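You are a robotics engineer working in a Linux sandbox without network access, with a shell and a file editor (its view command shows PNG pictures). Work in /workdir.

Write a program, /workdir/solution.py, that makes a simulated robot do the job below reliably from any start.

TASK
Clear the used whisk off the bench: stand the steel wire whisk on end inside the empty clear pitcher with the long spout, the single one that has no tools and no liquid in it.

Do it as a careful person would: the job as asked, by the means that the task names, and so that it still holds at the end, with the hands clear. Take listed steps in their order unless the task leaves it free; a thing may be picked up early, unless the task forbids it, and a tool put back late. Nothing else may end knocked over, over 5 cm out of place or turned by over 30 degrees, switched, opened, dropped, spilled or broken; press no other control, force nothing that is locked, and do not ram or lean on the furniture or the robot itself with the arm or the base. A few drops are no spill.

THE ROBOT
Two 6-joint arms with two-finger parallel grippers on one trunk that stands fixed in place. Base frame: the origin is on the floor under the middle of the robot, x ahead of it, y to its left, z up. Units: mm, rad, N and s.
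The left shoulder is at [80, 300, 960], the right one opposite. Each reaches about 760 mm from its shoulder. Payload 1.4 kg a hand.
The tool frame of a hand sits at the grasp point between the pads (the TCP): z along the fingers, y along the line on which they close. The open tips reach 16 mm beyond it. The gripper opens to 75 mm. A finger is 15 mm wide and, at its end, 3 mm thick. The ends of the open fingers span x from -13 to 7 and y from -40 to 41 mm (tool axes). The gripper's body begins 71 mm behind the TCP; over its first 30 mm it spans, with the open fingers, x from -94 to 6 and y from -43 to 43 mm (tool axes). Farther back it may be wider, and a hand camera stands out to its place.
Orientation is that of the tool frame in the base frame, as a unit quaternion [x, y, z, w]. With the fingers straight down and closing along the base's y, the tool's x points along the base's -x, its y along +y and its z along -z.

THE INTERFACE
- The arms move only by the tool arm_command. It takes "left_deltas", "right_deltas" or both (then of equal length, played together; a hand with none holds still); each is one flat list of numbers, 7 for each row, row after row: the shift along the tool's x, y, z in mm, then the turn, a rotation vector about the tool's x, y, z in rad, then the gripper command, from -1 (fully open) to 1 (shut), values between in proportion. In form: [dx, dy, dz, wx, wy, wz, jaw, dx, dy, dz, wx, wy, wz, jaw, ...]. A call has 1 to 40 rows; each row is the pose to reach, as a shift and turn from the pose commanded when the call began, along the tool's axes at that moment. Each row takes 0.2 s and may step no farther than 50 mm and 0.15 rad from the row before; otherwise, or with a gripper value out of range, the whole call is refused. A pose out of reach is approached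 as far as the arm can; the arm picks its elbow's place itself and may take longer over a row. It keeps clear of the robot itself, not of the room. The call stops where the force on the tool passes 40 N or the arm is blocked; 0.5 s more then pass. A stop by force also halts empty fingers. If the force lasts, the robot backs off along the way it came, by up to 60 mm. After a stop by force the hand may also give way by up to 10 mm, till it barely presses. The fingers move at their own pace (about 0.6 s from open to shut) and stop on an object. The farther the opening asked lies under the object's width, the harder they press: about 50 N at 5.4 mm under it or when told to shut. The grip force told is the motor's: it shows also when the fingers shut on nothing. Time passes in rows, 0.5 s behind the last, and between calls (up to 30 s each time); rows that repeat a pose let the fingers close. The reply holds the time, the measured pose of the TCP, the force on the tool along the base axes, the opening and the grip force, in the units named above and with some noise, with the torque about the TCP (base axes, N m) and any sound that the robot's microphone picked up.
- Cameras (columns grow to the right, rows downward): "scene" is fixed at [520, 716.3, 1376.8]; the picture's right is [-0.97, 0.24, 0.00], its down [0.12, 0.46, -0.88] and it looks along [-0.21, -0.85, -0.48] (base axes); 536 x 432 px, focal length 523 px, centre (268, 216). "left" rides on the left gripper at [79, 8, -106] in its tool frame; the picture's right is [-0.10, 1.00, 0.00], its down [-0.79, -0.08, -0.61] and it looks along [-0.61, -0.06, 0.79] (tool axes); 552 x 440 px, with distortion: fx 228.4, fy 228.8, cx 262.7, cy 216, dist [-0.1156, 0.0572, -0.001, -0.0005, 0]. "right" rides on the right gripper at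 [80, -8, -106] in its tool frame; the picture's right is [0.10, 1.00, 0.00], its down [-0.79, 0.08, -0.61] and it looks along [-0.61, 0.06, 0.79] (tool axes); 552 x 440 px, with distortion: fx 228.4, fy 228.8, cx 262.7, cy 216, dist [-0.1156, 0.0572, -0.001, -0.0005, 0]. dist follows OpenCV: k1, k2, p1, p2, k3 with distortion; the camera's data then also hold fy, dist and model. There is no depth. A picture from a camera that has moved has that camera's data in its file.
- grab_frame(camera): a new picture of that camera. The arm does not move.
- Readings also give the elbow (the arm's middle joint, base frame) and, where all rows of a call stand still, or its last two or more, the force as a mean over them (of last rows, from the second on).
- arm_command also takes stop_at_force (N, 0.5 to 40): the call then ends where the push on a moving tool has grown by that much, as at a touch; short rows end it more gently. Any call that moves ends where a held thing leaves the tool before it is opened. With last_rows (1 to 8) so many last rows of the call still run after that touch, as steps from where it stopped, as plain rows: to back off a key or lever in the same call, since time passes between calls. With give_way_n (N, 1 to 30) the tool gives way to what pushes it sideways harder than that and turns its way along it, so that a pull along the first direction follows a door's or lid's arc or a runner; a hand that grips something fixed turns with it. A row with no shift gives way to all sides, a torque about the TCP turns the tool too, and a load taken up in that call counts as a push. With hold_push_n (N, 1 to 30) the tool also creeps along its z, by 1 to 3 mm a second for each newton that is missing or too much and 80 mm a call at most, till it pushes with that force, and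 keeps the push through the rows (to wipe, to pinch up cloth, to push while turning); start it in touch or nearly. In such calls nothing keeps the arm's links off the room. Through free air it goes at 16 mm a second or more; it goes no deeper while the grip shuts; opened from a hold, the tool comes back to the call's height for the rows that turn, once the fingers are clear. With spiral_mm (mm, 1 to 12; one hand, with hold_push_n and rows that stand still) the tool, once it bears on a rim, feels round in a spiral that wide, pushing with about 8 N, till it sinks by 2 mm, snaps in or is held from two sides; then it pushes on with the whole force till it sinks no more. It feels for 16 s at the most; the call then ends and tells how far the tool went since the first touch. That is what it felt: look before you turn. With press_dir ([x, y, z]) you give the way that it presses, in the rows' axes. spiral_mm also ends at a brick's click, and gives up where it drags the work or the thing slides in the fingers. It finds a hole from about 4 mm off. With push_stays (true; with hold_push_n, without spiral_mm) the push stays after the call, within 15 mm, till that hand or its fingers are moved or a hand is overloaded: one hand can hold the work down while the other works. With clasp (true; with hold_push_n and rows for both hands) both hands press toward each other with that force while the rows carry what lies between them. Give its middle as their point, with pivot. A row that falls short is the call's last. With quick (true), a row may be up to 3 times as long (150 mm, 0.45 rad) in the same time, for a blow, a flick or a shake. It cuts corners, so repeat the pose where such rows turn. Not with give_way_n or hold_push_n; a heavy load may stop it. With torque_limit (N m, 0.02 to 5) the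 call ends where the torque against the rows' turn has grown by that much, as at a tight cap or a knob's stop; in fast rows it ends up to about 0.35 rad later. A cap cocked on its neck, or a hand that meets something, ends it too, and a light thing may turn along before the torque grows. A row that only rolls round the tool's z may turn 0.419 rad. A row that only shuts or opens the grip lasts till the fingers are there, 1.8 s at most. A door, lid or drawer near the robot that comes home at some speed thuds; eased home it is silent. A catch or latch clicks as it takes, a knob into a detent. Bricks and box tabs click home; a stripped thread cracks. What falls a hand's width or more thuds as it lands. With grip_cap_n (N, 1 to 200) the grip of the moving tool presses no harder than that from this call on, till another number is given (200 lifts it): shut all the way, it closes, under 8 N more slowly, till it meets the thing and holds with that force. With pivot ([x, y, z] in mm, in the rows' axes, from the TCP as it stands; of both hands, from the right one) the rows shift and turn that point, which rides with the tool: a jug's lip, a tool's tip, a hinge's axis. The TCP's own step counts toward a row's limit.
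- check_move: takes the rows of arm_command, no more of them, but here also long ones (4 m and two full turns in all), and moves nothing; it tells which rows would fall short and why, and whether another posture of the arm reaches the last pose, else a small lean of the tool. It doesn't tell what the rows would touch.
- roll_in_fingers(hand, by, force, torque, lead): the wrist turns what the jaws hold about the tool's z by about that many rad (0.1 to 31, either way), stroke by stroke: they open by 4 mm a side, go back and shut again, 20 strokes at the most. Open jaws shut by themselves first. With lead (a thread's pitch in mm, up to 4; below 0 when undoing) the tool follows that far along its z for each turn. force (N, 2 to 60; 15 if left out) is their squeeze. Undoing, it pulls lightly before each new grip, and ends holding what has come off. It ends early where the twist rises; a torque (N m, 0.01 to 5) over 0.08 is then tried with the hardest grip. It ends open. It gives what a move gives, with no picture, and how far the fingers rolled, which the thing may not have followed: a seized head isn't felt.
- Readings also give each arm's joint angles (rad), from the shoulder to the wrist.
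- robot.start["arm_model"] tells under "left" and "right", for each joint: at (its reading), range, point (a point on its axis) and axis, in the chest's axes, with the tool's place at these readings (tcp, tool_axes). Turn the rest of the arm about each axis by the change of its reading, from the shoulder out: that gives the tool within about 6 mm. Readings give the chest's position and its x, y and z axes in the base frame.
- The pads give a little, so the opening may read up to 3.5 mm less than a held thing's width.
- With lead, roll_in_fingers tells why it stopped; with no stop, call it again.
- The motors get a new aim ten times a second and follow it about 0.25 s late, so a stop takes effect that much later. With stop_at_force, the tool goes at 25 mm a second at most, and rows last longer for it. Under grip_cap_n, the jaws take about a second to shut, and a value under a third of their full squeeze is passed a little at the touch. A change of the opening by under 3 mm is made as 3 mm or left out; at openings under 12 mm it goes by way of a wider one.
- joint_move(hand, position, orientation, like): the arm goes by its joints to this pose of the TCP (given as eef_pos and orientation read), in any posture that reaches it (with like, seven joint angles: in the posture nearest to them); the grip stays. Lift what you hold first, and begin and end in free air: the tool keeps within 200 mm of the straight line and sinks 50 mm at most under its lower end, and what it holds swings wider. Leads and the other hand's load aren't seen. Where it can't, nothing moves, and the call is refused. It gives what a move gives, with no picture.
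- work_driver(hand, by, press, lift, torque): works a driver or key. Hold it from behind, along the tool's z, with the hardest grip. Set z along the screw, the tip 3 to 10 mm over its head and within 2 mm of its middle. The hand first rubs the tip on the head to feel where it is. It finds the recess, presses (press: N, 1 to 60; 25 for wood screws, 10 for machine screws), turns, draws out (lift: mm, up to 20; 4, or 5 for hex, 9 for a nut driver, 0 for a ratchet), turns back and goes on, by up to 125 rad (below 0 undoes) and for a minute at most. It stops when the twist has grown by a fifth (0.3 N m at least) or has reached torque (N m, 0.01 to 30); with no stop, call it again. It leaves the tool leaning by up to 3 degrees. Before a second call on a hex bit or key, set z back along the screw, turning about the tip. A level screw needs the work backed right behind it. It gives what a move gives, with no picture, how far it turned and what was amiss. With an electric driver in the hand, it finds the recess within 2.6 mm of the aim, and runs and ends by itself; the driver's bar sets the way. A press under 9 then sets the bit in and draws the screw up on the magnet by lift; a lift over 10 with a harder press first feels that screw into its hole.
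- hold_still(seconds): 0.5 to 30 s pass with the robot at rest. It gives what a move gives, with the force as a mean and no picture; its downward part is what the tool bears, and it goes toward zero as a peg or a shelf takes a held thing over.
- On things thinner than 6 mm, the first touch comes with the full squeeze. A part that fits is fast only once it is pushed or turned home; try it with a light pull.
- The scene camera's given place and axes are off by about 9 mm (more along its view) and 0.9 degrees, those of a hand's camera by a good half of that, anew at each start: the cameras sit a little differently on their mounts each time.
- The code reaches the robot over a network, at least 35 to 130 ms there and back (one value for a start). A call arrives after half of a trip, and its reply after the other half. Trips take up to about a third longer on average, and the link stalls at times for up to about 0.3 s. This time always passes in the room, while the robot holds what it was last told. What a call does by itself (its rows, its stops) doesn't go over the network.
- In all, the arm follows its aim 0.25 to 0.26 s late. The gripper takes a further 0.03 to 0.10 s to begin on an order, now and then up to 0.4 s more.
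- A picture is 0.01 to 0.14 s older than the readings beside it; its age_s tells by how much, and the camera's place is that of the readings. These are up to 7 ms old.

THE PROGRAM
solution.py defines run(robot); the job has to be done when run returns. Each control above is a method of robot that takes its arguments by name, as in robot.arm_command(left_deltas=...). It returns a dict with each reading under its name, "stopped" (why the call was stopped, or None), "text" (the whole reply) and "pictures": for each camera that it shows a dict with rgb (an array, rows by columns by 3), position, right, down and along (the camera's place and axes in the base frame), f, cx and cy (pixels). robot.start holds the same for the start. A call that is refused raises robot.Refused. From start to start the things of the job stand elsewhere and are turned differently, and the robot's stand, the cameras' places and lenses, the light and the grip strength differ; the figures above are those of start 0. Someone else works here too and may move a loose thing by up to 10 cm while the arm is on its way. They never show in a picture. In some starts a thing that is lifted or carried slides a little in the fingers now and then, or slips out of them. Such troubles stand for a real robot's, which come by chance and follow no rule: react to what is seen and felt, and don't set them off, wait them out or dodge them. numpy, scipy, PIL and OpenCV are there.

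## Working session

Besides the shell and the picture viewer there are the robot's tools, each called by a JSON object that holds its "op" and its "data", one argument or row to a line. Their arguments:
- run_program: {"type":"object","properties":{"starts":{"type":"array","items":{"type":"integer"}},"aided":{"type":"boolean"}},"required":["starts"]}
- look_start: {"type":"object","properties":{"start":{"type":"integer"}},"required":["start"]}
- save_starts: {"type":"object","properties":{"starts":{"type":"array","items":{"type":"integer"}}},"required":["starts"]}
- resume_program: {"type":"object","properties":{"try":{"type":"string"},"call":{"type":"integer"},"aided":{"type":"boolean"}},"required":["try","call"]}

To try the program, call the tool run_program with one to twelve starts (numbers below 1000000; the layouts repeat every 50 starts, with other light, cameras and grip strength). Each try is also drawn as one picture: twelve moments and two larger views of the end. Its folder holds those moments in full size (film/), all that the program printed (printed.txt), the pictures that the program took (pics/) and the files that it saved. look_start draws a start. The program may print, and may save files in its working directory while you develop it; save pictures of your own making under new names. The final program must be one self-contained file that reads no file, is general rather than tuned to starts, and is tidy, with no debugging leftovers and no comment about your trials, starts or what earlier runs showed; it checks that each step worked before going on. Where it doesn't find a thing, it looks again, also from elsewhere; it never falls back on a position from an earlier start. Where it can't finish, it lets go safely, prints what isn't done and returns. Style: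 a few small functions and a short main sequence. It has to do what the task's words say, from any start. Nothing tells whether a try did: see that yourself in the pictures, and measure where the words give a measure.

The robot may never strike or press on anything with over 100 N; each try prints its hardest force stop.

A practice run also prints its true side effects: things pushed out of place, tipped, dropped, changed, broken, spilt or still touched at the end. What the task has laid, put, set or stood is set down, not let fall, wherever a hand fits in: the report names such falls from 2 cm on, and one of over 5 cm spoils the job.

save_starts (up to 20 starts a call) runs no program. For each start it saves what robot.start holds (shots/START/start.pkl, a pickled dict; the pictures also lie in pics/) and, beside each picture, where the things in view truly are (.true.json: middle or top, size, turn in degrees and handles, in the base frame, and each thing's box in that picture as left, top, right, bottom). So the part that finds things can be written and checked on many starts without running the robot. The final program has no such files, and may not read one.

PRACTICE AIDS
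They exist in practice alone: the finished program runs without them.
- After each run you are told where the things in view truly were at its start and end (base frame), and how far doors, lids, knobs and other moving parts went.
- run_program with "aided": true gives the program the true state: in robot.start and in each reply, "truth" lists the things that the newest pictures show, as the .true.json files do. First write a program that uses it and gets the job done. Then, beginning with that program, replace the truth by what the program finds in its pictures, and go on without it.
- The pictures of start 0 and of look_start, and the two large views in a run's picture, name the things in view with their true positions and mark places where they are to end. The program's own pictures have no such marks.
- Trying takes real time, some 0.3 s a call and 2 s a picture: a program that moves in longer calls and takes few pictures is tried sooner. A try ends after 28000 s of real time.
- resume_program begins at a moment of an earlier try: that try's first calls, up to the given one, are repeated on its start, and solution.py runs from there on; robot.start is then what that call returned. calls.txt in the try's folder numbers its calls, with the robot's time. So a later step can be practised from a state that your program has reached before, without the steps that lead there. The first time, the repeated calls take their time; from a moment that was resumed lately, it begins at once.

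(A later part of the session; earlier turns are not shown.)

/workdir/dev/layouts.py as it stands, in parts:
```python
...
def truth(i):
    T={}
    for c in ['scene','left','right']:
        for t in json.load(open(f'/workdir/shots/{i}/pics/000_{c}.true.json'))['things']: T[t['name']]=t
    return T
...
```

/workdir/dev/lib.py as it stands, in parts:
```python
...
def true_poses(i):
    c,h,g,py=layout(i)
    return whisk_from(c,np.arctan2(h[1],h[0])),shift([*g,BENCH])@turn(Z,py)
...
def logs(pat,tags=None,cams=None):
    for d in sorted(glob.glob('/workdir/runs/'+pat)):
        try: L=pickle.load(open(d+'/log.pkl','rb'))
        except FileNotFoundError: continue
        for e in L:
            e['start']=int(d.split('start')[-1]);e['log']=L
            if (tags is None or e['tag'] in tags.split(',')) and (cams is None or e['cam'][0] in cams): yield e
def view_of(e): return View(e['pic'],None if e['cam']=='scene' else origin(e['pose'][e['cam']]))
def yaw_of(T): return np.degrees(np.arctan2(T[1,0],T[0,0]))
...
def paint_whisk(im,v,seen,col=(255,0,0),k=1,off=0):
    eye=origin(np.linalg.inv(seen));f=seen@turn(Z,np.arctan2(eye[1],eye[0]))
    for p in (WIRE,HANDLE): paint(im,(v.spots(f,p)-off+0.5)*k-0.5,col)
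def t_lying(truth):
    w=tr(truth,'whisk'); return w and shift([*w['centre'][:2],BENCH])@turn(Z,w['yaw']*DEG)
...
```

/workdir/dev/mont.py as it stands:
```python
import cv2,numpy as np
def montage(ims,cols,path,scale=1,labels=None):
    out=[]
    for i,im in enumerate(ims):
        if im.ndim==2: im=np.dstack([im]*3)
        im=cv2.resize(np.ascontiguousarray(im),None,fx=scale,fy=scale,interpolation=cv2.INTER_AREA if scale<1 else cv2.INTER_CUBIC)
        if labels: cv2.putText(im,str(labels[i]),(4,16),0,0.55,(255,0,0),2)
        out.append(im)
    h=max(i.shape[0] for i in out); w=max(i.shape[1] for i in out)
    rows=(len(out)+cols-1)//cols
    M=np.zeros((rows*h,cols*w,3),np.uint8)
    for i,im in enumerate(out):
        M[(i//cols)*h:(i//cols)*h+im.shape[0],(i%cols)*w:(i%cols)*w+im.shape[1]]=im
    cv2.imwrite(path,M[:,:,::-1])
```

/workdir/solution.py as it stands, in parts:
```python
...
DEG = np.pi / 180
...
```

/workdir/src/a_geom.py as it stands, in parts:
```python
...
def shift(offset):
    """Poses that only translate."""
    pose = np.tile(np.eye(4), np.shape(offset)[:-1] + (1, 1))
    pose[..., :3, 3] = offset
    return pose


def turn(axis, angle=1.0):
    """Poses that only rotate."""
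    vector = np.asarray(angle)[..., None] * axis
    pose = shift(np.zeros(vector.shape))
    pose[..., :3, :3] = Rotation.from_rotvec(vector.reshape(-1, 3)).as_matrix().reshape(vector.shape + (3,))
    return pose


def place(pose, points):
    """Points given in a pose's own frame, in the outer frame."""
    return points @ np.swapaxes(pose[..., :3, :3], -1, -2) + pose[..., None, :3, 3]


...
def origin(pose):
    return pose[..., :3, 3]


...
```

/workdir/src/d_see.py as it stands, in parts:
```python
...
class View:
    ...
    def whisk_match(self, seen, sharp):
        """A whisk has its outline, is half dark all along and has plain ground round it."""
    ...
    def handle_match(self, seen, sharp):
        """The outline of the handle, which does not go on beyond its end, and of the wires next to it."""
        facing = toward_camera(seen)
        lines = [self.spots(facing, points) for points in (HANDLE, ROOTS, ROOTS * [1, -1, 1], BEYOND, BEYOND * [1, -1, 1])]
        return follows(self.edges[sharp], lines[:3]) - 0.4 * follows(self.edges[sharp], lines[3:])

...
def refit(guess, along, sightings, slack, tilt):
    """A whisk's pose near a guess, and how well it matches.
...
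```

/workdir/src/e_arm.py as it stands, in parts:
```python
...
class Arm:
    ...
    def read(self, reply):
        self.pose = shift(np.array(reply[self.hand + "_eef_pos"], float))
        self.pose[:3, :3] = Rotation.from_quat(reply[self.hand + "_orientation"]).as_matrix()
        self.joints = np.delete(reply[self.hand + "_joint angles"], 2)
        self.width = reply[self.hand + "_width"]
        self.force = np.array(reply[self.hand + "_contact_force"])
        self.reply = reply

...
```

```bash
cd /workdir; ls runs | tail -30; cat runs/008_start9/trace.txt | cut -c1-220; cat runs/008_start9/printed.txt; cat dev/t_route.py dev/t_hover.py dev/t_whisk.py dev/t_pre.py dev/t_take.py dev/show.py
```

```text
004_start0
005_start0
005_start7
006_start0
006_start1
006_start24
007_start2
007_start24
007_start3
007_start4
007_start5
007_start6
008_start10
008_start11
008_start12
008_start13
008_start14
008_start15
008_start16
008_start17
008_start24
008_start7
008_start8
008_start9
1.6 l [ 290.  252. 1136.] err [-0.  2. -4.] F [-2.  0. -2.] w 75.1  ([462.0, 160.0, 912.0], -81.0, [887.0, 937.0]) False [560.0, -50.0]
3.5 r [ 290. -250. 1138.] err [-0.  0. -2.] F [ 1. -1. -2.] w 75.1  ([462.0, 160.0, 912.0], -81.0, [887.0, 937.0]) False [560.0, -50.0]
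look scene survey
look left survey
look right survey
PICK left -14 4
6.8 l [461. 132. 988.] err [-2.  3.  2.] F [-10.   5.  -4.] w 59.9  ([462.0, 160.0, 912.0], -81.0, [887.0, 937.0]) False [560.0, -50.0]
look left pregrasp
8.1 l [469. 121. 939.] err [1. 1. 6.] F [ 3. -0.  2.] w 59.9  ([462.0, 160.0, 912.0], -81.0, [887.0, 937.0]) False [560.0, -50.0]
8.8 l [468. 121. 932.] err [1. 1. 6.] F [ 4. -2.  3.] w 59.9  ([462.0, 160.0, 912.0], -81.0, [887.0, 937.0]) False [560.0, -50.0]
9.7 l [468. 121. 926.] err [1. 1. 6.] F [0. 1. 1.] w 59.9  ([462.0, 160.0, 912.0], -81.0, [887.0, 937.0]) False [560.0, -50.0]
10.4 l [468. 121. 920.] err [1. 2. 6.] F [-1.  0.  2.] w 59.9  ([462.0, 160.0, 912.0], -81.0, [887.0, 937.0]) False [560.0, -50.0]
11.2 l [468. 120. 918.] err [ 1.  1. 10.] F [ 4. -0.  4.] w 59.9  ([462.0, 160.0, 912.0], -81.0, [887.0, 937.0]) False [560.0, -50.0]
13.3 l [463. 120. 915.] err [-4.  0.  8.] F [-0.  1.  4.] w 13.5  ([450.0, 158.0, 912.0], -77.0, [887.0, 937.0]) False [560.0, -50.0]
14.5 l [463. 120. 915.] err [-4.  0.  8.] F [-1.  0.  4.] w 13.5  ([450.0, 158.0, 912.0], -77.0, [887.0, 937.0]) False [560.0, -50.0]
15.8 l [462. 127. 982.] err [-2. -2. -5.] F [-2. -0. -4.] w 13.5  ([449.0, 164.0, 978.0], -78.0, [952.0, 1004.0]) [1.6 6.9 1. ] [560.0, -50.0]
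look left lifted
touch True -1.0 inhand [1.6 6.9 1. ]
20.8 l [ 532.  176. 1144.] err [-2. -1. -2.] F [-8. -2. -6.] w 13.5  ([535.0, 195.0, 1111.0], -106.0, [1008.0, 1214.0]) [4.8 6.2 2.1] [560.0, -50.0]
look left give
25.0 r [ 482.   92. 1153.] err [ 0. -3. -2.] F [-6. -5.  0.] w 72.1  ([535.0, 195.0, 1111.0], -106.0, [1008.0, 1214.0]) False [560.0, -50.0]
look right pretake
26.2 r [ 525.  139. 1184.] err [-1. -5.  4.] F [-9. -7. -2.] w 72.1  ([535.0, 195.0, 1111.0], -106.0, [1008.0, 1214.0]) False [560.0, -50.0]
27.0 r [ 526.  143. 1181.] err [-1. -5.  6.] F [-7. -8. -2.] w 72.1  ([535.0, 196.0, 1111.0], -106.0, [1008.0, 1214.0]) False [560.0, -50.0]
look right take
29.0 r [ 523.  146. 1183.] err [-4. -2.  8.] F [-4. -4.  0.] w 13.8  ([538.0, 192.0, 1110.0], -113.0, [1003.0, 1216.0]) False [560.0, -50.0]
PASS give [4.8 6.2 2.1] pull [-0.  5.  1.] 13.8
31.0 l [ 532.  176. 1144.] err [-2. -1. -2.] F [-0.  0. -0.] w 60.5  ([538.0, 192.0, 1107.0], -113.0, [1000.0, 1214.0]) False [560.0, -50.0]
32.2 l [ 509.  239. 1164.] err [-1. -1. -0.] F [-6. -5. -5.] w 60.5  ([538.0, 192.0, 1107.0], -113.0, [1000.0, 1214.0]) False [560.0, -50.0]
36.7 l [ 294.  250. 1142.] err [ 5. -0.  2.] F [ 3. -0.  5.] w 60.5  ([538.0, 192.0, 1107.0], -113.0, [1000.0, 1213.0]) False [560.0, -50.0]
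look right taken
look scene ref
40.5 r [ 542.  -57. 1281.] err [-2.  1. -0.] F [-3. -1. -4.] w 13.8  ([544.0, -55.0, 1198.0], 172.0, [1080.0, 1315.0]) [-0.9  2.4  4.9] [560.0, -50.0]
look scene hover
44.6 l [ 458.   58. 1232.] err [ 1.  2. -3.] F [ 5. -1.  6.] w 60.5  ([544.0, -56.0, 1197.0], 171.0, [1080.0, 1315.0]) False [560.0, -50.0]
45.8 l [ 458.   58. 1232.] err [ 1.  2. -3.] F [1. 0. 2.] w 60.5  ([544.0, -56.0, 1197.0], 171.0, [1080.0, 1315.0]) False [560.0, -50.0]
look left hover
47.1 r [ 493.  -83. 1300.] err [ 2.  2. -1.] F [2. 2. 2.] w 13.8  ([495.0, -81.0, 1217.0], 172.0, [1099.0, 1335.0]) [-0.7  2.4  4.7] [560.0, -50.0]
look left aside
look scene aside
48.4 r [ 541.  -58. 1277.] err [-3. -0. -5.] F [-7. -3. -9.] w 13.8  ([542.0, -58.0, 1193.0], 163.0, [1076.0, 1311.0]) [-1.8  2.4  4.3] [560.0, -50.0]
49.2 r [ 546.  -57. 1284.] err [-1.  1. -2.] F [ -9.  -4. -10.] w 13.8  ([548.0, -56.0, 1201.0], 171.0, [1083.0, 1319.0]) [-2.2  2.   4.7] [560.0, -50.0]
50.0 r [ 548.  -56. 1273.] err [  3.   2. -11.] F [4. 3. 4.] w 13.8  ([548.0, -55.0, 1189.0], 158.0, [1072.0, 1306.0]) [-0.6  2.6  3.9] [560.0, -50.0]
51.9 r [ 503.  -49. 1122.] err [  2.  -0. -10.] F [5. 4. 2.] w 13.8  ([519.0, -55.0, 1039.0], 163.0, [922.0, 1157.0]) [-4.3  1.2  3.7] [560.0, -50.0]
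52.7 r [ 503.  -49. 1119.] err [ 2. -0. -7.] F [4. 2. 3.] w 13.8  ([519.0, -55.0, 1037.0], 164.0, [920.0, 1154.0]) [-4.3  1.6  4.5] [560.0, -50.0]
53.5 r [ 502.  -49. 1114.] err [ 1. -1. -6.] F [2. 1. 0.] w 13.8  ([519.0, -55.0, 1033.0], 164.0, [915.0, 1150.0]) [-4.   0.4  4.8] [560.0, -50.0]
54.2 r [ 502.  -49. 1111.] err [ 0. -1. -3.] F [1. 0. 2.] w 13.8  ([519.0, -55.0, 1030.0], 165.0, [912.0, 1147.0]) [-4.1  0.6  4.7] [560.0, -50.0]
55.0 r [ 502.  -50. 1108.] err [-0. -1. -0.] F [-0.  0.  2.] w 13.8  ([518.0, -56.0, 1026.0], 166.0, [909.0, 1144.0]) [-5.2  1.3  4.7] [560.0, -50.0]
55.8 r [ 501.  -50. 1101.] err [-1. -1. -1.] F [ 0. -0.  2.] w 13.8  ([518.0, -56.0, 1020.0], 166.0, [903.0, 1137.0]) [-4.8  0.8  4.9] [560.0, -50.0]
56.6 r [ 501.  -50. 1098.] err [-1. -2.  2.] F [ 1. -0.  2.] w 13.8  ([518.0, -56.0, 1017.0], 167.0, [900.0, 1135.0]) [-5.   1.2  4.8] [560.0, -50.0]
57.4 r [ 502.  -50. 1097.] err [ 0. -1.  7.] F [-0.  0.  2.] w 13.8  ([520.0, -55.0, 1017.0], 169.0, [900.0, 1134.0]) [-5.2  1.2  5.5] [560.0, -50.0]
58.1 r [ 502.  -50. 1097.] err [-0. -1. 13.] F [0. 0. 3.] w 13.8  ([521.0, -54.0, 1017.0], 172.0, [899.0, 1134.0]) [-5.   0.9  6. ] [560.0, -50.0]
INSERT [-0.9  2.4  4.9] [-5.   0.9  6. ] True [-4.  4. -0.]
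look left down
59.0 r [ 502.  -50. 1097.] err [ 0. -1.  7.] F [-3. -2. -0.] w 13.8  ([521.0, -54.0, 1017.0], 171.0, [899.0, 1134.0]) [-4.8  1.   5.8] [560.0, -50.0]
62.2 r [ 501.  -50. 1090.] err [-1. -2.  1.] F [-2. -2.  1.] w 54.5  ([514.0, -58.0, 1015.0], 180.0, [898.0, 1131.0]) False [560.0, -50.0]
63.3 r [ 443.  -80. 1114.] err [4. 1. 3.] F [3. 1. 1.] w 54.5  ([514.0, -58.0, 1015.0], 180.0, [898.0, 1131.0]) False [560.0, -50.0]
65.3 r [ 443.  -80. 1114.] err [4. 1. 3.] F [3. 1. 0.] w 54.5  ([514.0, -58.0, 1015.0], 180.0, [898.0, 1131.0]) False [560.0, -50.0]
look left end
look scene end
PICK left -14 4
touch True -1.0 inhand [1.6 6.9 1. ]
PASS give [4.8 6.2 2.1] pull [-0.  5.  1.] 13.8
INSERT [-0.9  2.4  4.9] [-5.   0.9  6. ] True [-4.  4. -0.]
exec(open('/workdir/dev/lib.py').read())
def facing(p,heading,pitch): return shift(np.array(p,float))@turn(Z,heading*DEG)@turn(Y,(180-pitch)*DEG)
def rt(name,h,q0,T,held,obs):
    q1=solve(h,T)[0];t0=time.time()
    try:
        r=plan_route(h,q0,q1,held,obs)
        b=arm_balls(h,r,held); room=np.minimum(gap(b,obs),over_bench(b))
        return q1,' %s %d/%d/%d%s'%(name,room[0],room.min(),room[-1],'*' if time.time()-t0>0.2 else '')
    except Setback:
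        b=arm_balls(h,np.array([q0,q1]),held); room=np.minimum(gap(b,obs),over_bench(b))
        return q1,' %s FAIL %s'%(name,room)
for i in range(50):
    W,P=true_poses(i); t0=time.time(); PB=place_balls(P,PITCHER_BALLS)
    home={h:facing([290,300*s,1140],-5*s,32) for h,s in SIDE.items()}
    q={h:solve(h,home[h])[0] for h in SIDE}
    ob=lambda h,held=None:np.concatenate([PB,arm_balls(OTHER[h],q[OTHER[h]],held)])
    h='left';T,c=plan_pick(h,W,ob(h)); held=np.linalg.inv(T)@W;o=OTHER[h];G=np.linalg.inv(held)
    out='%2d c%.0f/%.0f sl%3d le%3d %+d'%(i,c,min(99,plan_pick(o,W,ob(o))[1]),np.degrees(np.arcsin(-G[2,2])),np.degrees(np.arcsin(T[2,1])),-np.sign(G[2,0]))
    q[h],s=rt('pick',h,q[h],over(T),None,ob(h))
    give,take=plan_pass(h,held,P);qg,sg=solve(h,give);qt,st=solve(o,take)
    out+=' %s ap%d an%d el%d'%(origin(give).round(),gap(arm_balls(h,qg),arm_balls(o,qt)),np.degrees(np.arccos(give[:3,2]@take[:3,2])),np.degrees(np.arcsin((give@held)[2,2])))
    q[h],s=rt('give',h,q[h],give,held,ob(h));out+=s
    q[o],s=rt('take',o,q[o],take@shift(-70*Z),None,ob(o,held));out+=s
    q[o]=solve(o,take)[0];q[h]=solve(h,give@shift(-70*Z))[0];held=np.linalg.inv(take)@give@held
    q[h],s=rt('away',h,q[h],home[h],None,ob(h,held));out+=s
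    ho,en=plan_insert(o,held,P)
    q[o],s=rt('hov',o,q[o],ho@np.linalg.inv(held),held,ob(o));out+=s
    print(out,'%.1fs'%(time.time()-t0))
exec(open('/workdir/dev/lib.py').read())
ims=[];lab=[]
for e in logs(sys.argv[1],'hover','lr'):
    P=t_pitcher(e['truth']);h=OTHER[e['cam']];guess=np.linalg.inv(P)@e['pose'][h]@e['held'][h]
    c=place(np.linalg.inv(P),np.array([tr(e['truth'],'whisk')['centre']]))[0];S=[];o='%2d'%e['start']
    for cam in (e['cam'],'scene'):
        a,b=view_of(pick(e,'hover',cam)),view_of(pick(e,'aside',cam))
        pose,seen,m=b.find(b.pitcher_match,70,np.c_[origin(P)-40,origin(P)+40][:2],3000)
        if abs(yaw_of(np.linalg.inv(P)@pose))>20: o+=' YAW'
        d=a.since(b);S.append((d.head_match,seen@np.linalg.inv(pose)@shift(origin(pose)-origin(P))@P));o+=' %.2f'%m
    mid=lambda W:(place(W,np.array([[0,0,116.5]]))[0]-c).round()
    o+=' blind %s'%mid(guess)
    for s in (S[:1],S):
        W,m=refit(guess,170,s,12,5*DEG);o+=' | %s %s'%(mid(W),np.array([f(T@W[None],True)[0] for f,T in s]))
    print(o)
    for f,T in S:
        v=f.__self__;im=v.rgb.astype(np.uint8);paint_whisk(im,v,T@W);u,vv=v.spots(T@W,np.array([[0,0,90.]]))[0]
        ims.append(cv2.warpAffine(im,np.array([[1,0,130-u],[0,1,110-vv]]),(260,220)));lab.append(e['start'])
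montage(ims,6,'view/a.png',1,lab)
exec(open('/workdir/dev/lib.py').read())
out={};ims=[];lab=[];good=[];bad=[]
for e in logs(sys.argv[1],sys.argv[2]):
    W=t_lying(e['truth']);t0=time.time();v=view_of(e)
    if W is None: continue
    area=[(330,780),(-100,560)] if e['tag']!='pregrasp' else np.c_[origin(W)-120,origin(W)+120][:2]
    pose,seen,m=v.find(v.lying_match,12,area,30000)
    d=np.linalg.inv(W)@pose;er=origin(d)[:2];wrong=norm(er)>50 or abs(yaw_of(d))>15
    out.setdefault(e['start'],[]).append('%s %.2f %4d %4d %4d%s'%(e['cam'][0],m,*er,yaw_of(d),' X' if wrong else '  '))
    (bad if wrong else good).append(round(m,2))
    if wrong or 'a' in sys.argv[3]:
        im=v.rgb.copy();paint_whisk(im,v,seen@LYING);ims.append(im);lab.append('%d %.2f'%(e['start'],m))
if 'v' in sys.argv[3]:
    for k,o in out.items(): print('%3d'%k,' | '.join(o))
print(time.time()-t0,'good',len(good),np.sort(good),'bad',len(bad),np.sort(bad))
if ims: montage(ims[:12],4,'view/a.png',0.7,lab)
exec(open('/workdir/dev/lib.py').read())
ims=[];lab=[];rg=np.random.default_rng(1)
for e in logs(sys.argv[1],'pregrasp','lr'):
    true=t_lying(e['truth'])@LYING;v=view_of(e);T=np.linalg.inv(v.camera)
    guess=t_lying(e['truth'])@shift([*rg.normal(size=2)*7,0])@turn(Z,rg.normal()*3*DEG)@LYING
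    W,m=refit(guess,158,[(v.handle_match,T)],8,3*DEG)
    m0=refit(shift([*(unit(rg.normal(size=2))*60),0])@guess,158,[(v.handle_match,T)],8,3*DEG)[1]
    d=place(np.linalg.inv(true)@W,np.array([[0,0,158.]]))[0]-158*Z
    im=v.rgb.copy();paint_whisk(im,v,T@guess,(0,0,255));paint_whisk(im,v,T@W)
    ims.append(im[:260,150:410]);lab.append('%d %.2f %.2f %d %d %d'%(e['start'],m,m0,*d))
montage(ims[:18],6,'view/a.png',1,lab)
S={}
for i in range(50):
    T=truth(i);ref=T.get('black spatula')
    for n,t in T.items():
        c=t.get('centre') or t.get('top')
        if any(k in n for k in('pitcher','jug','beaker','cup','bowl')): S.setdefault(n,[]).append(c+t['size'][:3]+[0]*(3-len(t['size'][:3])))
for n,c in S.items(): c=np.array(c);print(n,len(c),c.min(0),c.max(0))
exec(open('/workdir/dev/lib.py').read())
ims=[];lab=[]
for e in logs(sys.argv[1],'pretake','lr'):
    h=OTHER[e['cam']];guess=e['pose'][h]@e['held'][h];v=view_of(e);T=np.linalg.inv(v.camera)
    W,m=refit(guess,190,[(v.handle_match,T)],10,4*DEG)
    d=e['pose'][e['cam']][:3,:3].T@(place(W,np.array([[0,0,205.]]))-place(guess,np.array([[0,0,205.]])))[0]
    im=v.rgb.copy();paint_whisk(im,v,T@guess,(0,0,255));paint_whisk(im,v,T@W)
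    ims.append(im[:260,150:410]);lab.append('%d %.2f %d %d %d'%(e['start'],m,*d))
montage(ims,6,'view/a.png',1,lab)
import sys,glob,pickle
sys.path.insert(0,'/workdir/dev')
from mont import montage
pat,tags=sys.argv[1],sys.argv[2].split(',');cols=int(sys.argv[3]);sc=float(sys.argv[4])
ims=[];lab=[]
for d in sorted(glob.glob('/workdir/runs/'+pat)):
    for e in pickle.load(open(d+'/log.pkl','rb')):
        if e['tag']+':'+e['cam'] in tags or (e['tag'] in tags and e['cam']!='scene'):
            ims.append(e['pic']['rgb']);lab.append(d.split('start')[-1]+' '+e['tag']+' '+e['cam'][0])
montage(ims,cols,'/workdir/view/a.png',sc,lab)
```

View /workdir/runs/008_start9/film.png

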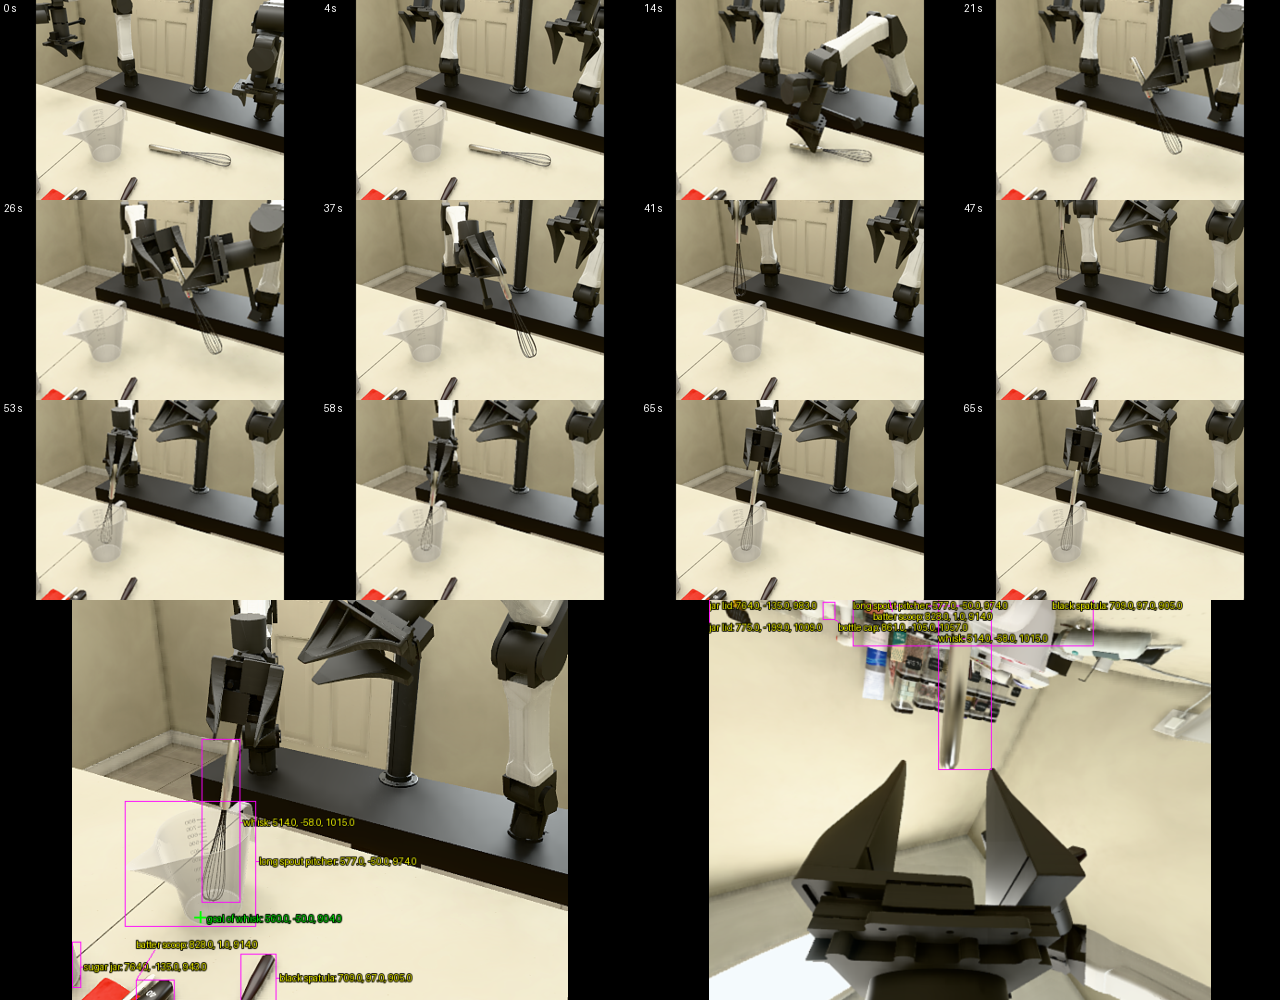

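```bash
cd /workdir; time python dev/t_route.py
```

```text
 0 c1/23 sl-17 le  4 +1 [ 562.  220. 1134.] ap21 an107 el42 give 63/63/117* take 209/38/38* away 51/51/168* hov 83/28/28* 2.8s
 1 c1/4 sl 24 le -2 -1 [ 545.  107. 1011.] ap23 an104 el8 give 60/57/65 take 224/41/41* away 24/24/224* hov 60/28/28* 2.2s
 2 c0/7 sl  4 le  0 -1 [ 564.  212. 1043.] ap29 an80 el24 give 65/60/60 take 199/40/40* away 40/40/169* hov 60/28/28* 2.2s
 3 c1/99 sl-25 le -4 +1 [ 569.  173. 1108.] ap27 an113 el48 give 61/61/82 take 224/40/40 away 48/48/223* hov 82/28/28* 1.9s
 4 c2/99 sl-34 le  0 +1 [ 570.  213. 1029.] ap26 an90 el19 give 58/55/60 take 224/38/38* away 45/45/191* hov 60/28/28* 2.4s
 5 c0/4 sl -9 le  5 -1 [ 559.  200. 1010.] ap29 an57 el10 give 65/55/59* take 181/35/35* away 36/36/109* hov 59/28/28* 2.8s
 6 c2/99 sl  8 le 13 -1 [ 546.  133. 1028.] ap28 an117 el0 give 63/56/94* take 224/39/39* away 37/37/224* hov 61/28/28* 2.7s
 7 c0/6 sl  2 le  0 -1 [ 557.  220. 1073.] ap29 an75 el40 give 65/58/59 take 224/41/41* away 42/42/96* hov 59/28/28* 2.3s
 8 c1/99 sl-28 le  0 +1 [ 566.  219. 1104.] ap27 an105 el63 give 61/59/59* take 224/41/41* away 47/47/189* hov 59/28/28* 2.8s
 9 c0/12 sl-14 le  3 +1 [ 568.  201. 1120.] ap19 an116 el58 give 64/57/79* take 224/40/40* away 52/52/202 hov 79/28/28* 2.3s
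10 c0/8 sl  0 le  0 -1 [ 559.  204. 1038.] ap30 an68 el22 give 65/54/61 take 224/41/41* away 40/40/105* hov 61/28/28* 2.2s
11 c0/2 sl-10 le  0 +1 [ 521.  203. 1115.] ap17 an123 el56 give 65/55/78* take 224/42/42* away 50/50/154 hov 78/28/28* 2.4s
12 c2/6 sl-36 le -1 +1 [ 572.  169. 1082.] ap29 an107 el45 give 57/54/62 take 101/40/40* away 43/43/224* hov 62/28/28* 2.3s
13 c1/99 sl-18 le -1 +1 [ 561.   82. 1179.] ap23 an116 el73 give 63/63/127* take 214/41/41 away 51/51/224* hov 81/28/28* 2.4s
14 c1/14 sl-15 le -3 +1 [ 570.  125. 1107.] ap21 an118 el62 give 64/56/62* take 182/41/41* away 52/52/224 hov 62/28/28* 2.4s
15 c1/29 sl-16 le  0 -1 [ 564.  220. 1097.] ap30 an62 el32 give 64/60/99 take 224/42/42* away 41/41/109* hov 79/29/29* 2.0s
16 c4/7 sl -5 le-18 -1 [ 558.  160. 1014.] ap29 an67 el11 give 60/59/60 take 224/39/39* away 52/52/169 hov 59/28/28* 1.7s
17 c0/99 sl 14 le  2 -1 [ 547.  220. 1028.] ap25 an153 el19 give 63/56/59* take 224/42/42 away 45/45/188* hov 59/28/28* 2.3s
18 c2/99 sl-25 le -6 +1 [ 574.  152. 1105.] ap28 an113 el50 give 61/61/76 take 201/41/41* away 49/49/224 hov 76/28/28* 1.9s
19 c0/3 sl  4 le -1 -1 [ 559.  220. 1081.] ap29 an72 el43 give 65/57/61* take 208/40/40* away 37/37/89* hov 61/28/28* 2.9s
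20 c3/2 sl-34 le  7 +1 [ 578.  220. 1021.] ap29 an94 el15 give 58/58/59 take 224/40/40* away 45/45/222* hov 59/28/28* 2.1s
21 c0/99 sl-11 le  0 -1 [ 566.  218. 1012.] ap29 an72 el12 give 65/55/58* take 203/38/38* away 52/52/177 hov 58/28/28* 2.1s
22 c1/99 sl -5 le 11 -1 [ 552.  218. 1019.] ap26 an48 el13 give 64/57/65* take 224/13/13* away 23/23/93* hov 65/28/28* 2.6s
23 c0/9 sl 10 le  1 -1 [ 546.  206. 1005.] ap25 an126 el9 give 64/55/61* take 181/40/40* away 35/35/180* hov 58/28/28* 2.5s
24 c10/99 sl -5 le 30 -1 [ 563.  161. 1015.] ap29 an71 el11 give 51/51/59* take 224/38/38* away 52/52/187 hov 59/28/28* 2.1s
25 c0/18 sl  0 le  0 -1 [ 560.  214. 1043.] ap31 an69 el25 give 65/59/60 take 224/41/41* away 40/40/104* hov 60/28/28* 2.0s
26 c0/99 sl  0 le  3 -1 [ 561.  220. 1149.] ap29 an68 el37 give 65/55/78* take 224/40/40* away 45/45/125* hov 78/28/28* 2.5s
27 c0/99 sl  8 le  3 -1 [ 548.  220. 1041.] ap27 an160 el25 give 64/55/59* take 177/43/43* away 49/49/189* hov 59/28/28* 2.5s
28 c1/17 sl-20 le  3 +1 [ 571.  220. 1068.] ap24 an113 el37 give 63/60/60* take 224/39/39* away 50/50/224 hov 60/28/28* 2.2s
29 c1/99 sl-21 le  0 +1 [ 569.  216. 1141.] ap25 an107 el46 give 63/63/117 take 224/41/41* away 49/49/191* hov 77/28/28* 2.2s
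30 c9/9 sl  6 le 17 +1 [ 555. -113. 1182.] ap8 an129 el41 give 33/33/81* take 215/41/41* away 38/38/224 hov 140/28/28* 2.5s
31 c1/3 sl-20 le  0 +1 [ 563.  219. 1109.] ap24 an112 el54 give 51/51/76* take 224/39/39* away 50/50/187* hov 76/28/28* 2.4s
32 c2/6 sl-20 le -9 -1 [ 563.  126. 1009.] ap29 an62 el9 give 62/59/60 take 134/42/42* away 40/40/189* hov 59/28/28* 2.2s
33 c0/15 sl  6 le  2 -1 [ 557.  207. 1090.] ap29 an88 el50 give 65/59/59* take 195/38/38* away 38/38/110* hov 59/28/28* 2.6s
34 c0/12 sl  3 le  0 -1 [ 558.  218. 1051.] ap28 an72 el28 give 65/58/61 take 224/41/41* away 41/41/112* hov 61/28/28* 2.1s
35 c0/2 sl 12 le  3 -1 [ 546.  184. 1007.] ap25 an135 el10 give 63/58/59* take 181/43/43* away 35/35/203* hov 59/29/29* 2.4s
36 c0/99 sl  8 le  1 -1 [ 563.  220. 1064.] ap28 an81 el34 give 64/61/61 take 159/38/38* away 34/34/141* hov 61/29/29* 2.2s
37 c9/16 sl-27 le -2 -1 [ 557.  179. 1011.] ap28 an60 el11 give 21/21/59* take 224/41/41* away 39/39/121* hov 59/28/28* 2.4s
38 c4/99 sl-41 le-10 +1 [ 573.  137. 1012.] ap30 an96 el11 give 54/54/60* take 160/40/40* away 40/40/224* hov 60/28/28* 2.6s
39 c0/1 sl  3 le  0 -1 [ 561.  220. 1048.] ap29 an75 el27 give 65/58/59 take 224/41/41* away 41/41/134* hov 59/28/28* 2.2s
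40 c2/99 sl-21 le  3 -1 [ 560.  177. 1010.] ap29 an57 el10 give 62/56/59* take 224/42/42* away 31/31/126* hov 59/28/28* 2.6s
41 c1/0 sl  6 le -6 -1 [ 546.  175. 1008.] ap27 an144 el11 give 64/58/59* take 181/42/42* away 42/42/213* hov 59/29/29* 2.6s
42 c0/5 sl  0 le  0 -1 [ 558.  201. 1018.] ap29 an66 el14 give 65/59/59* take 195/40/40* away 45/45/130* hov 59/28/28* 2.7s
43 c0/1 sl  0 le  0 -1 [ 559.  213. 1037.] ap29 an67 el22 give 65/52/60 take 224/42/42* away 42/42/97* hov 60/28/28* 2.2s
44 c4/99 sl-41 le 11 +1 [ 576.  199. 1007.] ap29 an80 el8 give 54/54/62 take 185/42/42* away 40/40/207* hov 58/28/28* 2.1s
45 c1/26 sl-11 le -6 -1 [ 565.  215. 1013.] ap30 an60 el11 give 64/56/60 take 215/42/42* away 40/40/170* hov 59/28/28* 2.1s
46 c1/2 sl-17 le -7 -1 [ 565.  167. 1009.] ap30 an62 el9 give 63/58/59 take 224/42/42* away 42/42/172* hov 59/28/28* 2.1s
47 c0/99 sl  0 le  0 -1 [ 556.  220. 1061.] ap29 an68 el34 give 65/55/60* take 224/41/41* away 45/45/73* hov 60/28/28* 2.6s
48 c0/6 sl  3 le  0 -1 [ 561.  163. 1035.] ap29 an68 el21 give 65/59/59 take 184/39/39* away 37/37/156* hov 59/29/29* 2.3s
49 c0/1 sl  7 le  0 -1 [ 563.  186. 1043.] ap28 an77 el25 give 64/58/58 take 140/42/42* away 38/38/177* hov 58/28/28* 2.0s
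real	1m57.044s
user	1m42.298s
sys	0m14.606s
```

```bash
cd /workdir; python dev/show.py '008_start1[0-3]' survey:scene,survey,end 4 0.6; cat dev/layouts.py; python - <<'E'
exec(open('/workdir/dev/lib.py').read())
for i in range(50):
    W,P=true_poses(i);c=place(W,np.array([[0,0,116.5]]))[0]
    T=truth(i);s=T.get('black spatula')
    print(i,c[:2].round(),round(np.degrees(np.arctan2(W[1,2],W[0,2]))),origin(P)[:2].round(),round(yaw_of(P)),s and s['centre'][:2], end=' | ' if i%2==0 else '\n')
E
```

```text
import json,numpy as np
def truth(i):
    T={}
    for c in ['scene','left','right']:
        for t in json.load(open(f'/workdir/shots/{i}/pics/000_{c}.true.json'))['things']: T[t['name']]=t
    return T
def layout(i):
    T=truth(i); w=T['whisk']; a=np.radians(w['yaw'])
    if 'tall pitcher' in T: g=np.array(T['tall pitcher']['top'][:2]); py=np.radians(T['tall pitcher']['yaw'])
    else:
        p=T['long spout pitcher']; py=np.radians(p['yaw']); g=np.array(p['centre'][:2])-17*np.array([np.cos(py),np.sin(py)])
    return np.array(w['centre']),np.array([np.cos(a),np.sin(a),0]),g,py
0 [501. 196.] -75 [ 493. -110.] 100 None | 1 [603. 113.] -169 [ 617. -296.] 16 None
2 [474. 155.] 154 [522. -95.] 41 None | 3 [549. 247.] 45 [560. -50.] 0 None
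4 [580. 166.] -15 [ 560. -100.] 0 None | 5 [475. 115.] 52 [ 560. -250.] 0 None
6 [587. 281.] 100 [ 672. -254.] -173 None | 7 [455. 177.] 166 [560.   0.] 0 [709.0, 147.0]
8 [558. 346.] -2 [568. -59.] -99 [709.0, 197.0] | 9 [462. 160.] -81 [560. -50.] 0 None
10 [431. 197.] 126 [560. -50.] 0 None | 11 [405. 204.] -82 [558. -18.] 68 [709.0, 197.0]
12 [549.  51.] -16 [ 460. -152.] -142 None | 13 [493. 397.] 45 [437. -51.] 160 None
14 [466. 156.] 37 [ 542. -209.] -13 None | 15 [508. 225.] -74 [456. -34.] -57 None
16 [572.  93.] -109 [ 618. -205.] 140 None | 17 [562. 212.] 132 [ 635. -269.] 14 None
18 [556. 248.] 55 [529. -70.] -165 None | 19 [474. 248.] -139 [515. -22.] -121 None
20 [522.  29.] -86 [ 710. -100.] 0 None | 21 [456. 230.] 56 [ 543. -259.] 105 None
22 [563. 326.] 90 [553. -48.] 78 [709.0, 197.0] | 23 [507. 145.] 117 [ 560. -250.] 0 None
24 [674. 203.] 76 [ 635. -209.] 141 None | 25 [446. 294.] 179 [560. -50.] 0 None
26 [449. 410.] 114 [459.  55.] 56 None | 27 [512. 255.] 114 [ 521. -283.] -48 None
28 [514. 224.] -59 [ 566. -191.] -97 None | 29 [520. 364.] 0 [560.   0.] 0 None
30 [408.  90.] -90 [522.  75.] 96 None | 31 [402. 105.] -79 [560. -50.] 0 None
32 [560. 103.] -87 [ 523. -233.] -144 None | 33 [478. 211.] 105 [461. -97.] 169 None
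34 [483. 216.] 161 [516. -76.] -53 None | 35 [463.  27.] 94 [ 560. -250.] 0 None
36 [521. 316.] 138 [ 476. -100.] -107 None | 37 [468.  14.] -97 [610. -50.] 0 None
38 [591.  90.] 35 [ 562. -270.] -149 None | 39 [427. 112.] -169 [560. -50.] 0 None
40 [563. 437.] 77 [610. -50.] 0 None | 41 [436.  32.] -142 [ 560. -250.] 0 None
42 [384. 198.] 107 [524. -75.] -165 None | 43 [406. 158.] -141 [560. -50.] 0 None
44 [618. 151.] -67 [ 593. -190.] -161 None | 45 [537. 282.] -78 [520. -92.] 6 None
46 [525.  80.] -95 [ 689. -139.] 40 None | 47 [382. 339.] 86 [560.   0.] 0 None
48 [473. 202.] 176 [ 533. -161.] 166 None | 49 [469. 100.] -177 [ 496. -119.] -131 None
```

View /workdir/view/a.png

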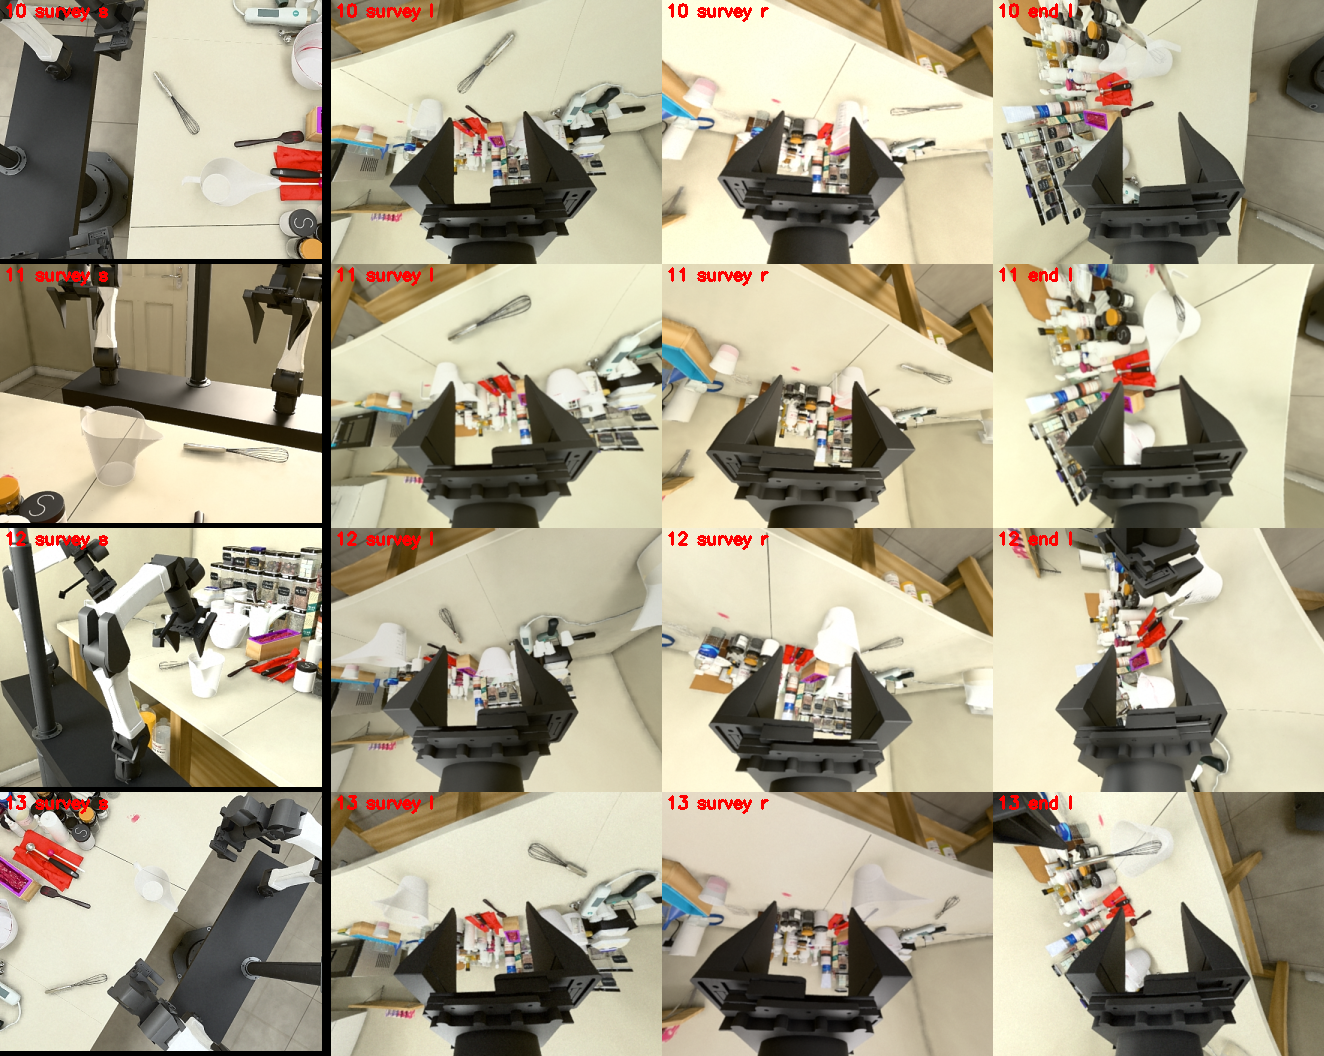

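```bash
cd /workdir; cat > dev/t_pre2.py <<'E'
exec(open('/workdir/dev/lib.py').read())
ims=[];lab=[];rg=np.random.default_rng(1)
for e in logs(sys.argv[1],'pregrasp','lr'):
    L=t_lying(e['truth']);true=L@LYING;v=view_of(e);T=np.linalg.inv(v.camera)
    f=lambda seen,sharp:0.6*v.handle_match(seen,sharp)+0.6*v.whisk_match(seen,sharp)
    guess=L@shift([*rg.normal(size=2)*7,0])@turn(Z,rg.normal()*3*DEG)@LYING
    W,m=refit(guess,158,[(f,T)],14,4*DEG)
    m0=max(refit(shift([*(s*70*L[:2,1]),0])@guess,158,[(f,T)],14,4*DEG)[1] for s in (-1,1))
    d=place(np.linalg.inv(true)@W,np.array([[0,0,158.]]))[0]-158*Z
    im=v.rgb.copy();paint_whisk(im,v,T@W)
    ims.append(im[:330,130:420]);lab.append('%d %.2f %.2f %d %d %d'%(e['start'],m,m0,*d))
montage(ims[:18],6,'view/a.png',0.9,lab)
E
python dev/t_pre2.py '00[78]*'
```

```text
(no output)
```

View /workdir/view/a.png

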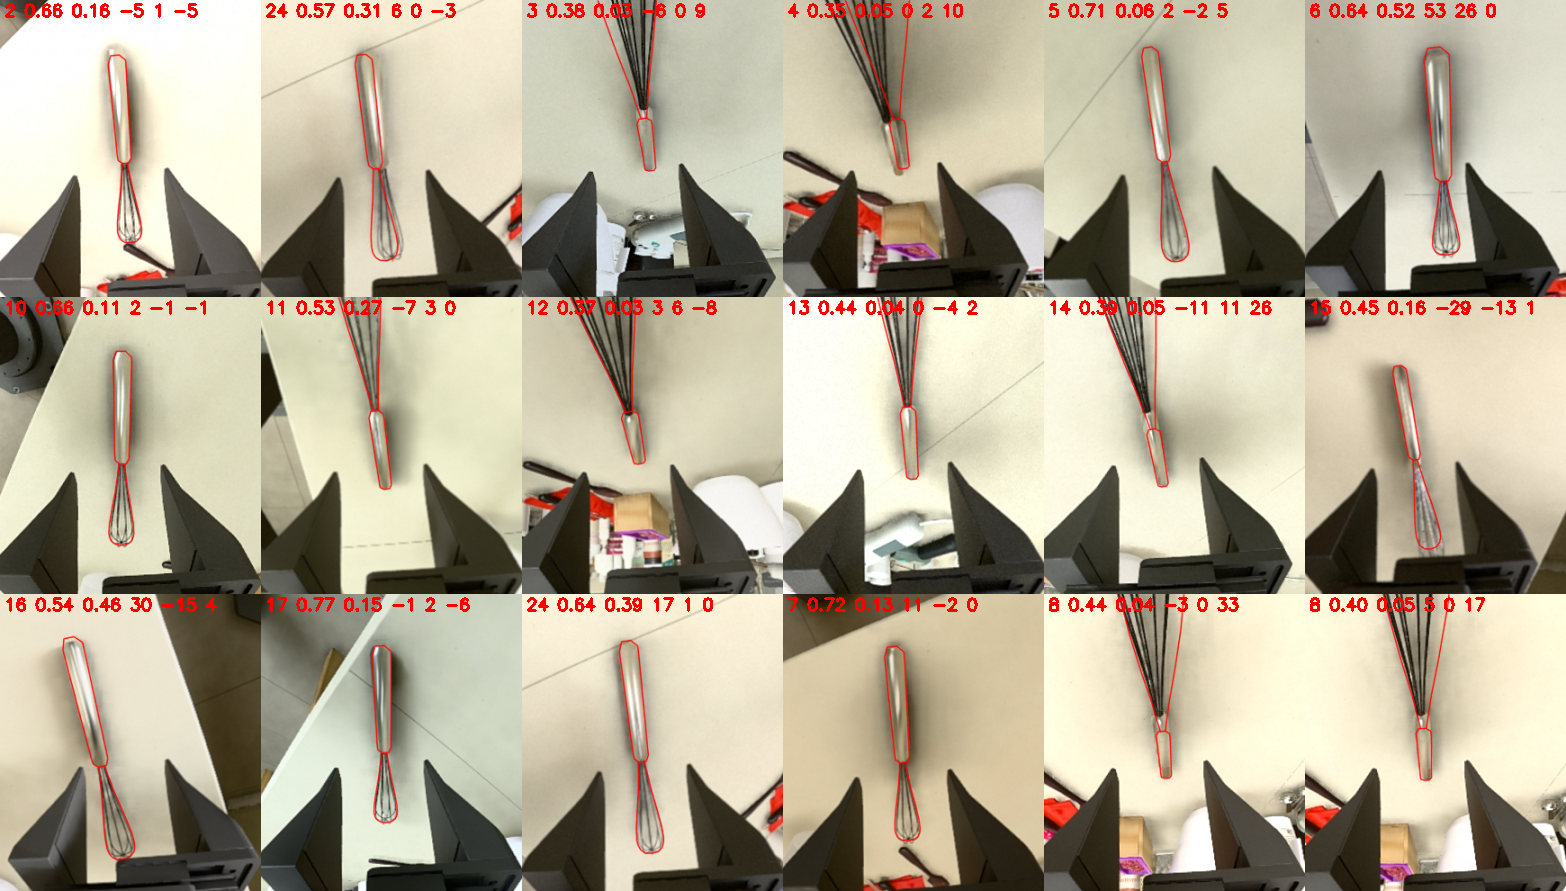

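```bash
cd /workdir; for d in runs/007_start6 runs/008_start16 runs/008_start15 runs/008_start24 runs/008_start7; do echo $d; cat $d/printed.txt | head -3;  done; sed -n 1,20p runs/007_start6/trace.txt | cut -c1-170
```

```text
runs/007_start6
1.8 l [ 392.  299. 1004.] err [14.6 -0.6 -6.2] F [ 4.2  0.3 -1. ] w 75.1  ([587.0, 281.0, 912.0], 100.0, [887.0, 937.0]) False
3.5 l [ 289.  252. 1141.] err [-1.2  1.6  1.1] F [2.1 0.9 4. ] w 75.1  ([587.0, 281.0, 912.0], 100.0, [887.0, 937.0]) False
5.3 r [ 287. -302. 1005.] err [ 0.5  0.1 -4.8] F [-1.9 -0.9 -2. ] w 75.1  ([587.0, 281.0, 912.0], 100.0, [887.0, 937.0]) False
runs/008_start16
PICK left -5 -19
touch True 12.0 inhand [-15.1   6.1   1.4]
PASS give [-16.9   3.5   6.8] pull [ -0. -14.   2.] 13.8
runs/008_start15
PICK left -16 0
touch True 1.0 inhand [0.7 2.  1.4]
PASS give [-0.3  2.2  3.5] pull [ 1. -1.  0.] 13.8
runs/008_start24
PICK left -6 31
touch True 9.0 inhand [-13.    0.3  -0.3]
PASS give [-9.7  7.8 -5.9] pull [ 1. -6.  1.] 14.5
runs/008_start7
PICK left 2 0
touch True -0.0 inhand [-1.1  0.2  1. ]
PASS give [-4.4  2.1 -1.3] pull [ 1. -4.  2.] 14.0sed: can't read runs/007_start6/trace.txt: No such file or directory
```

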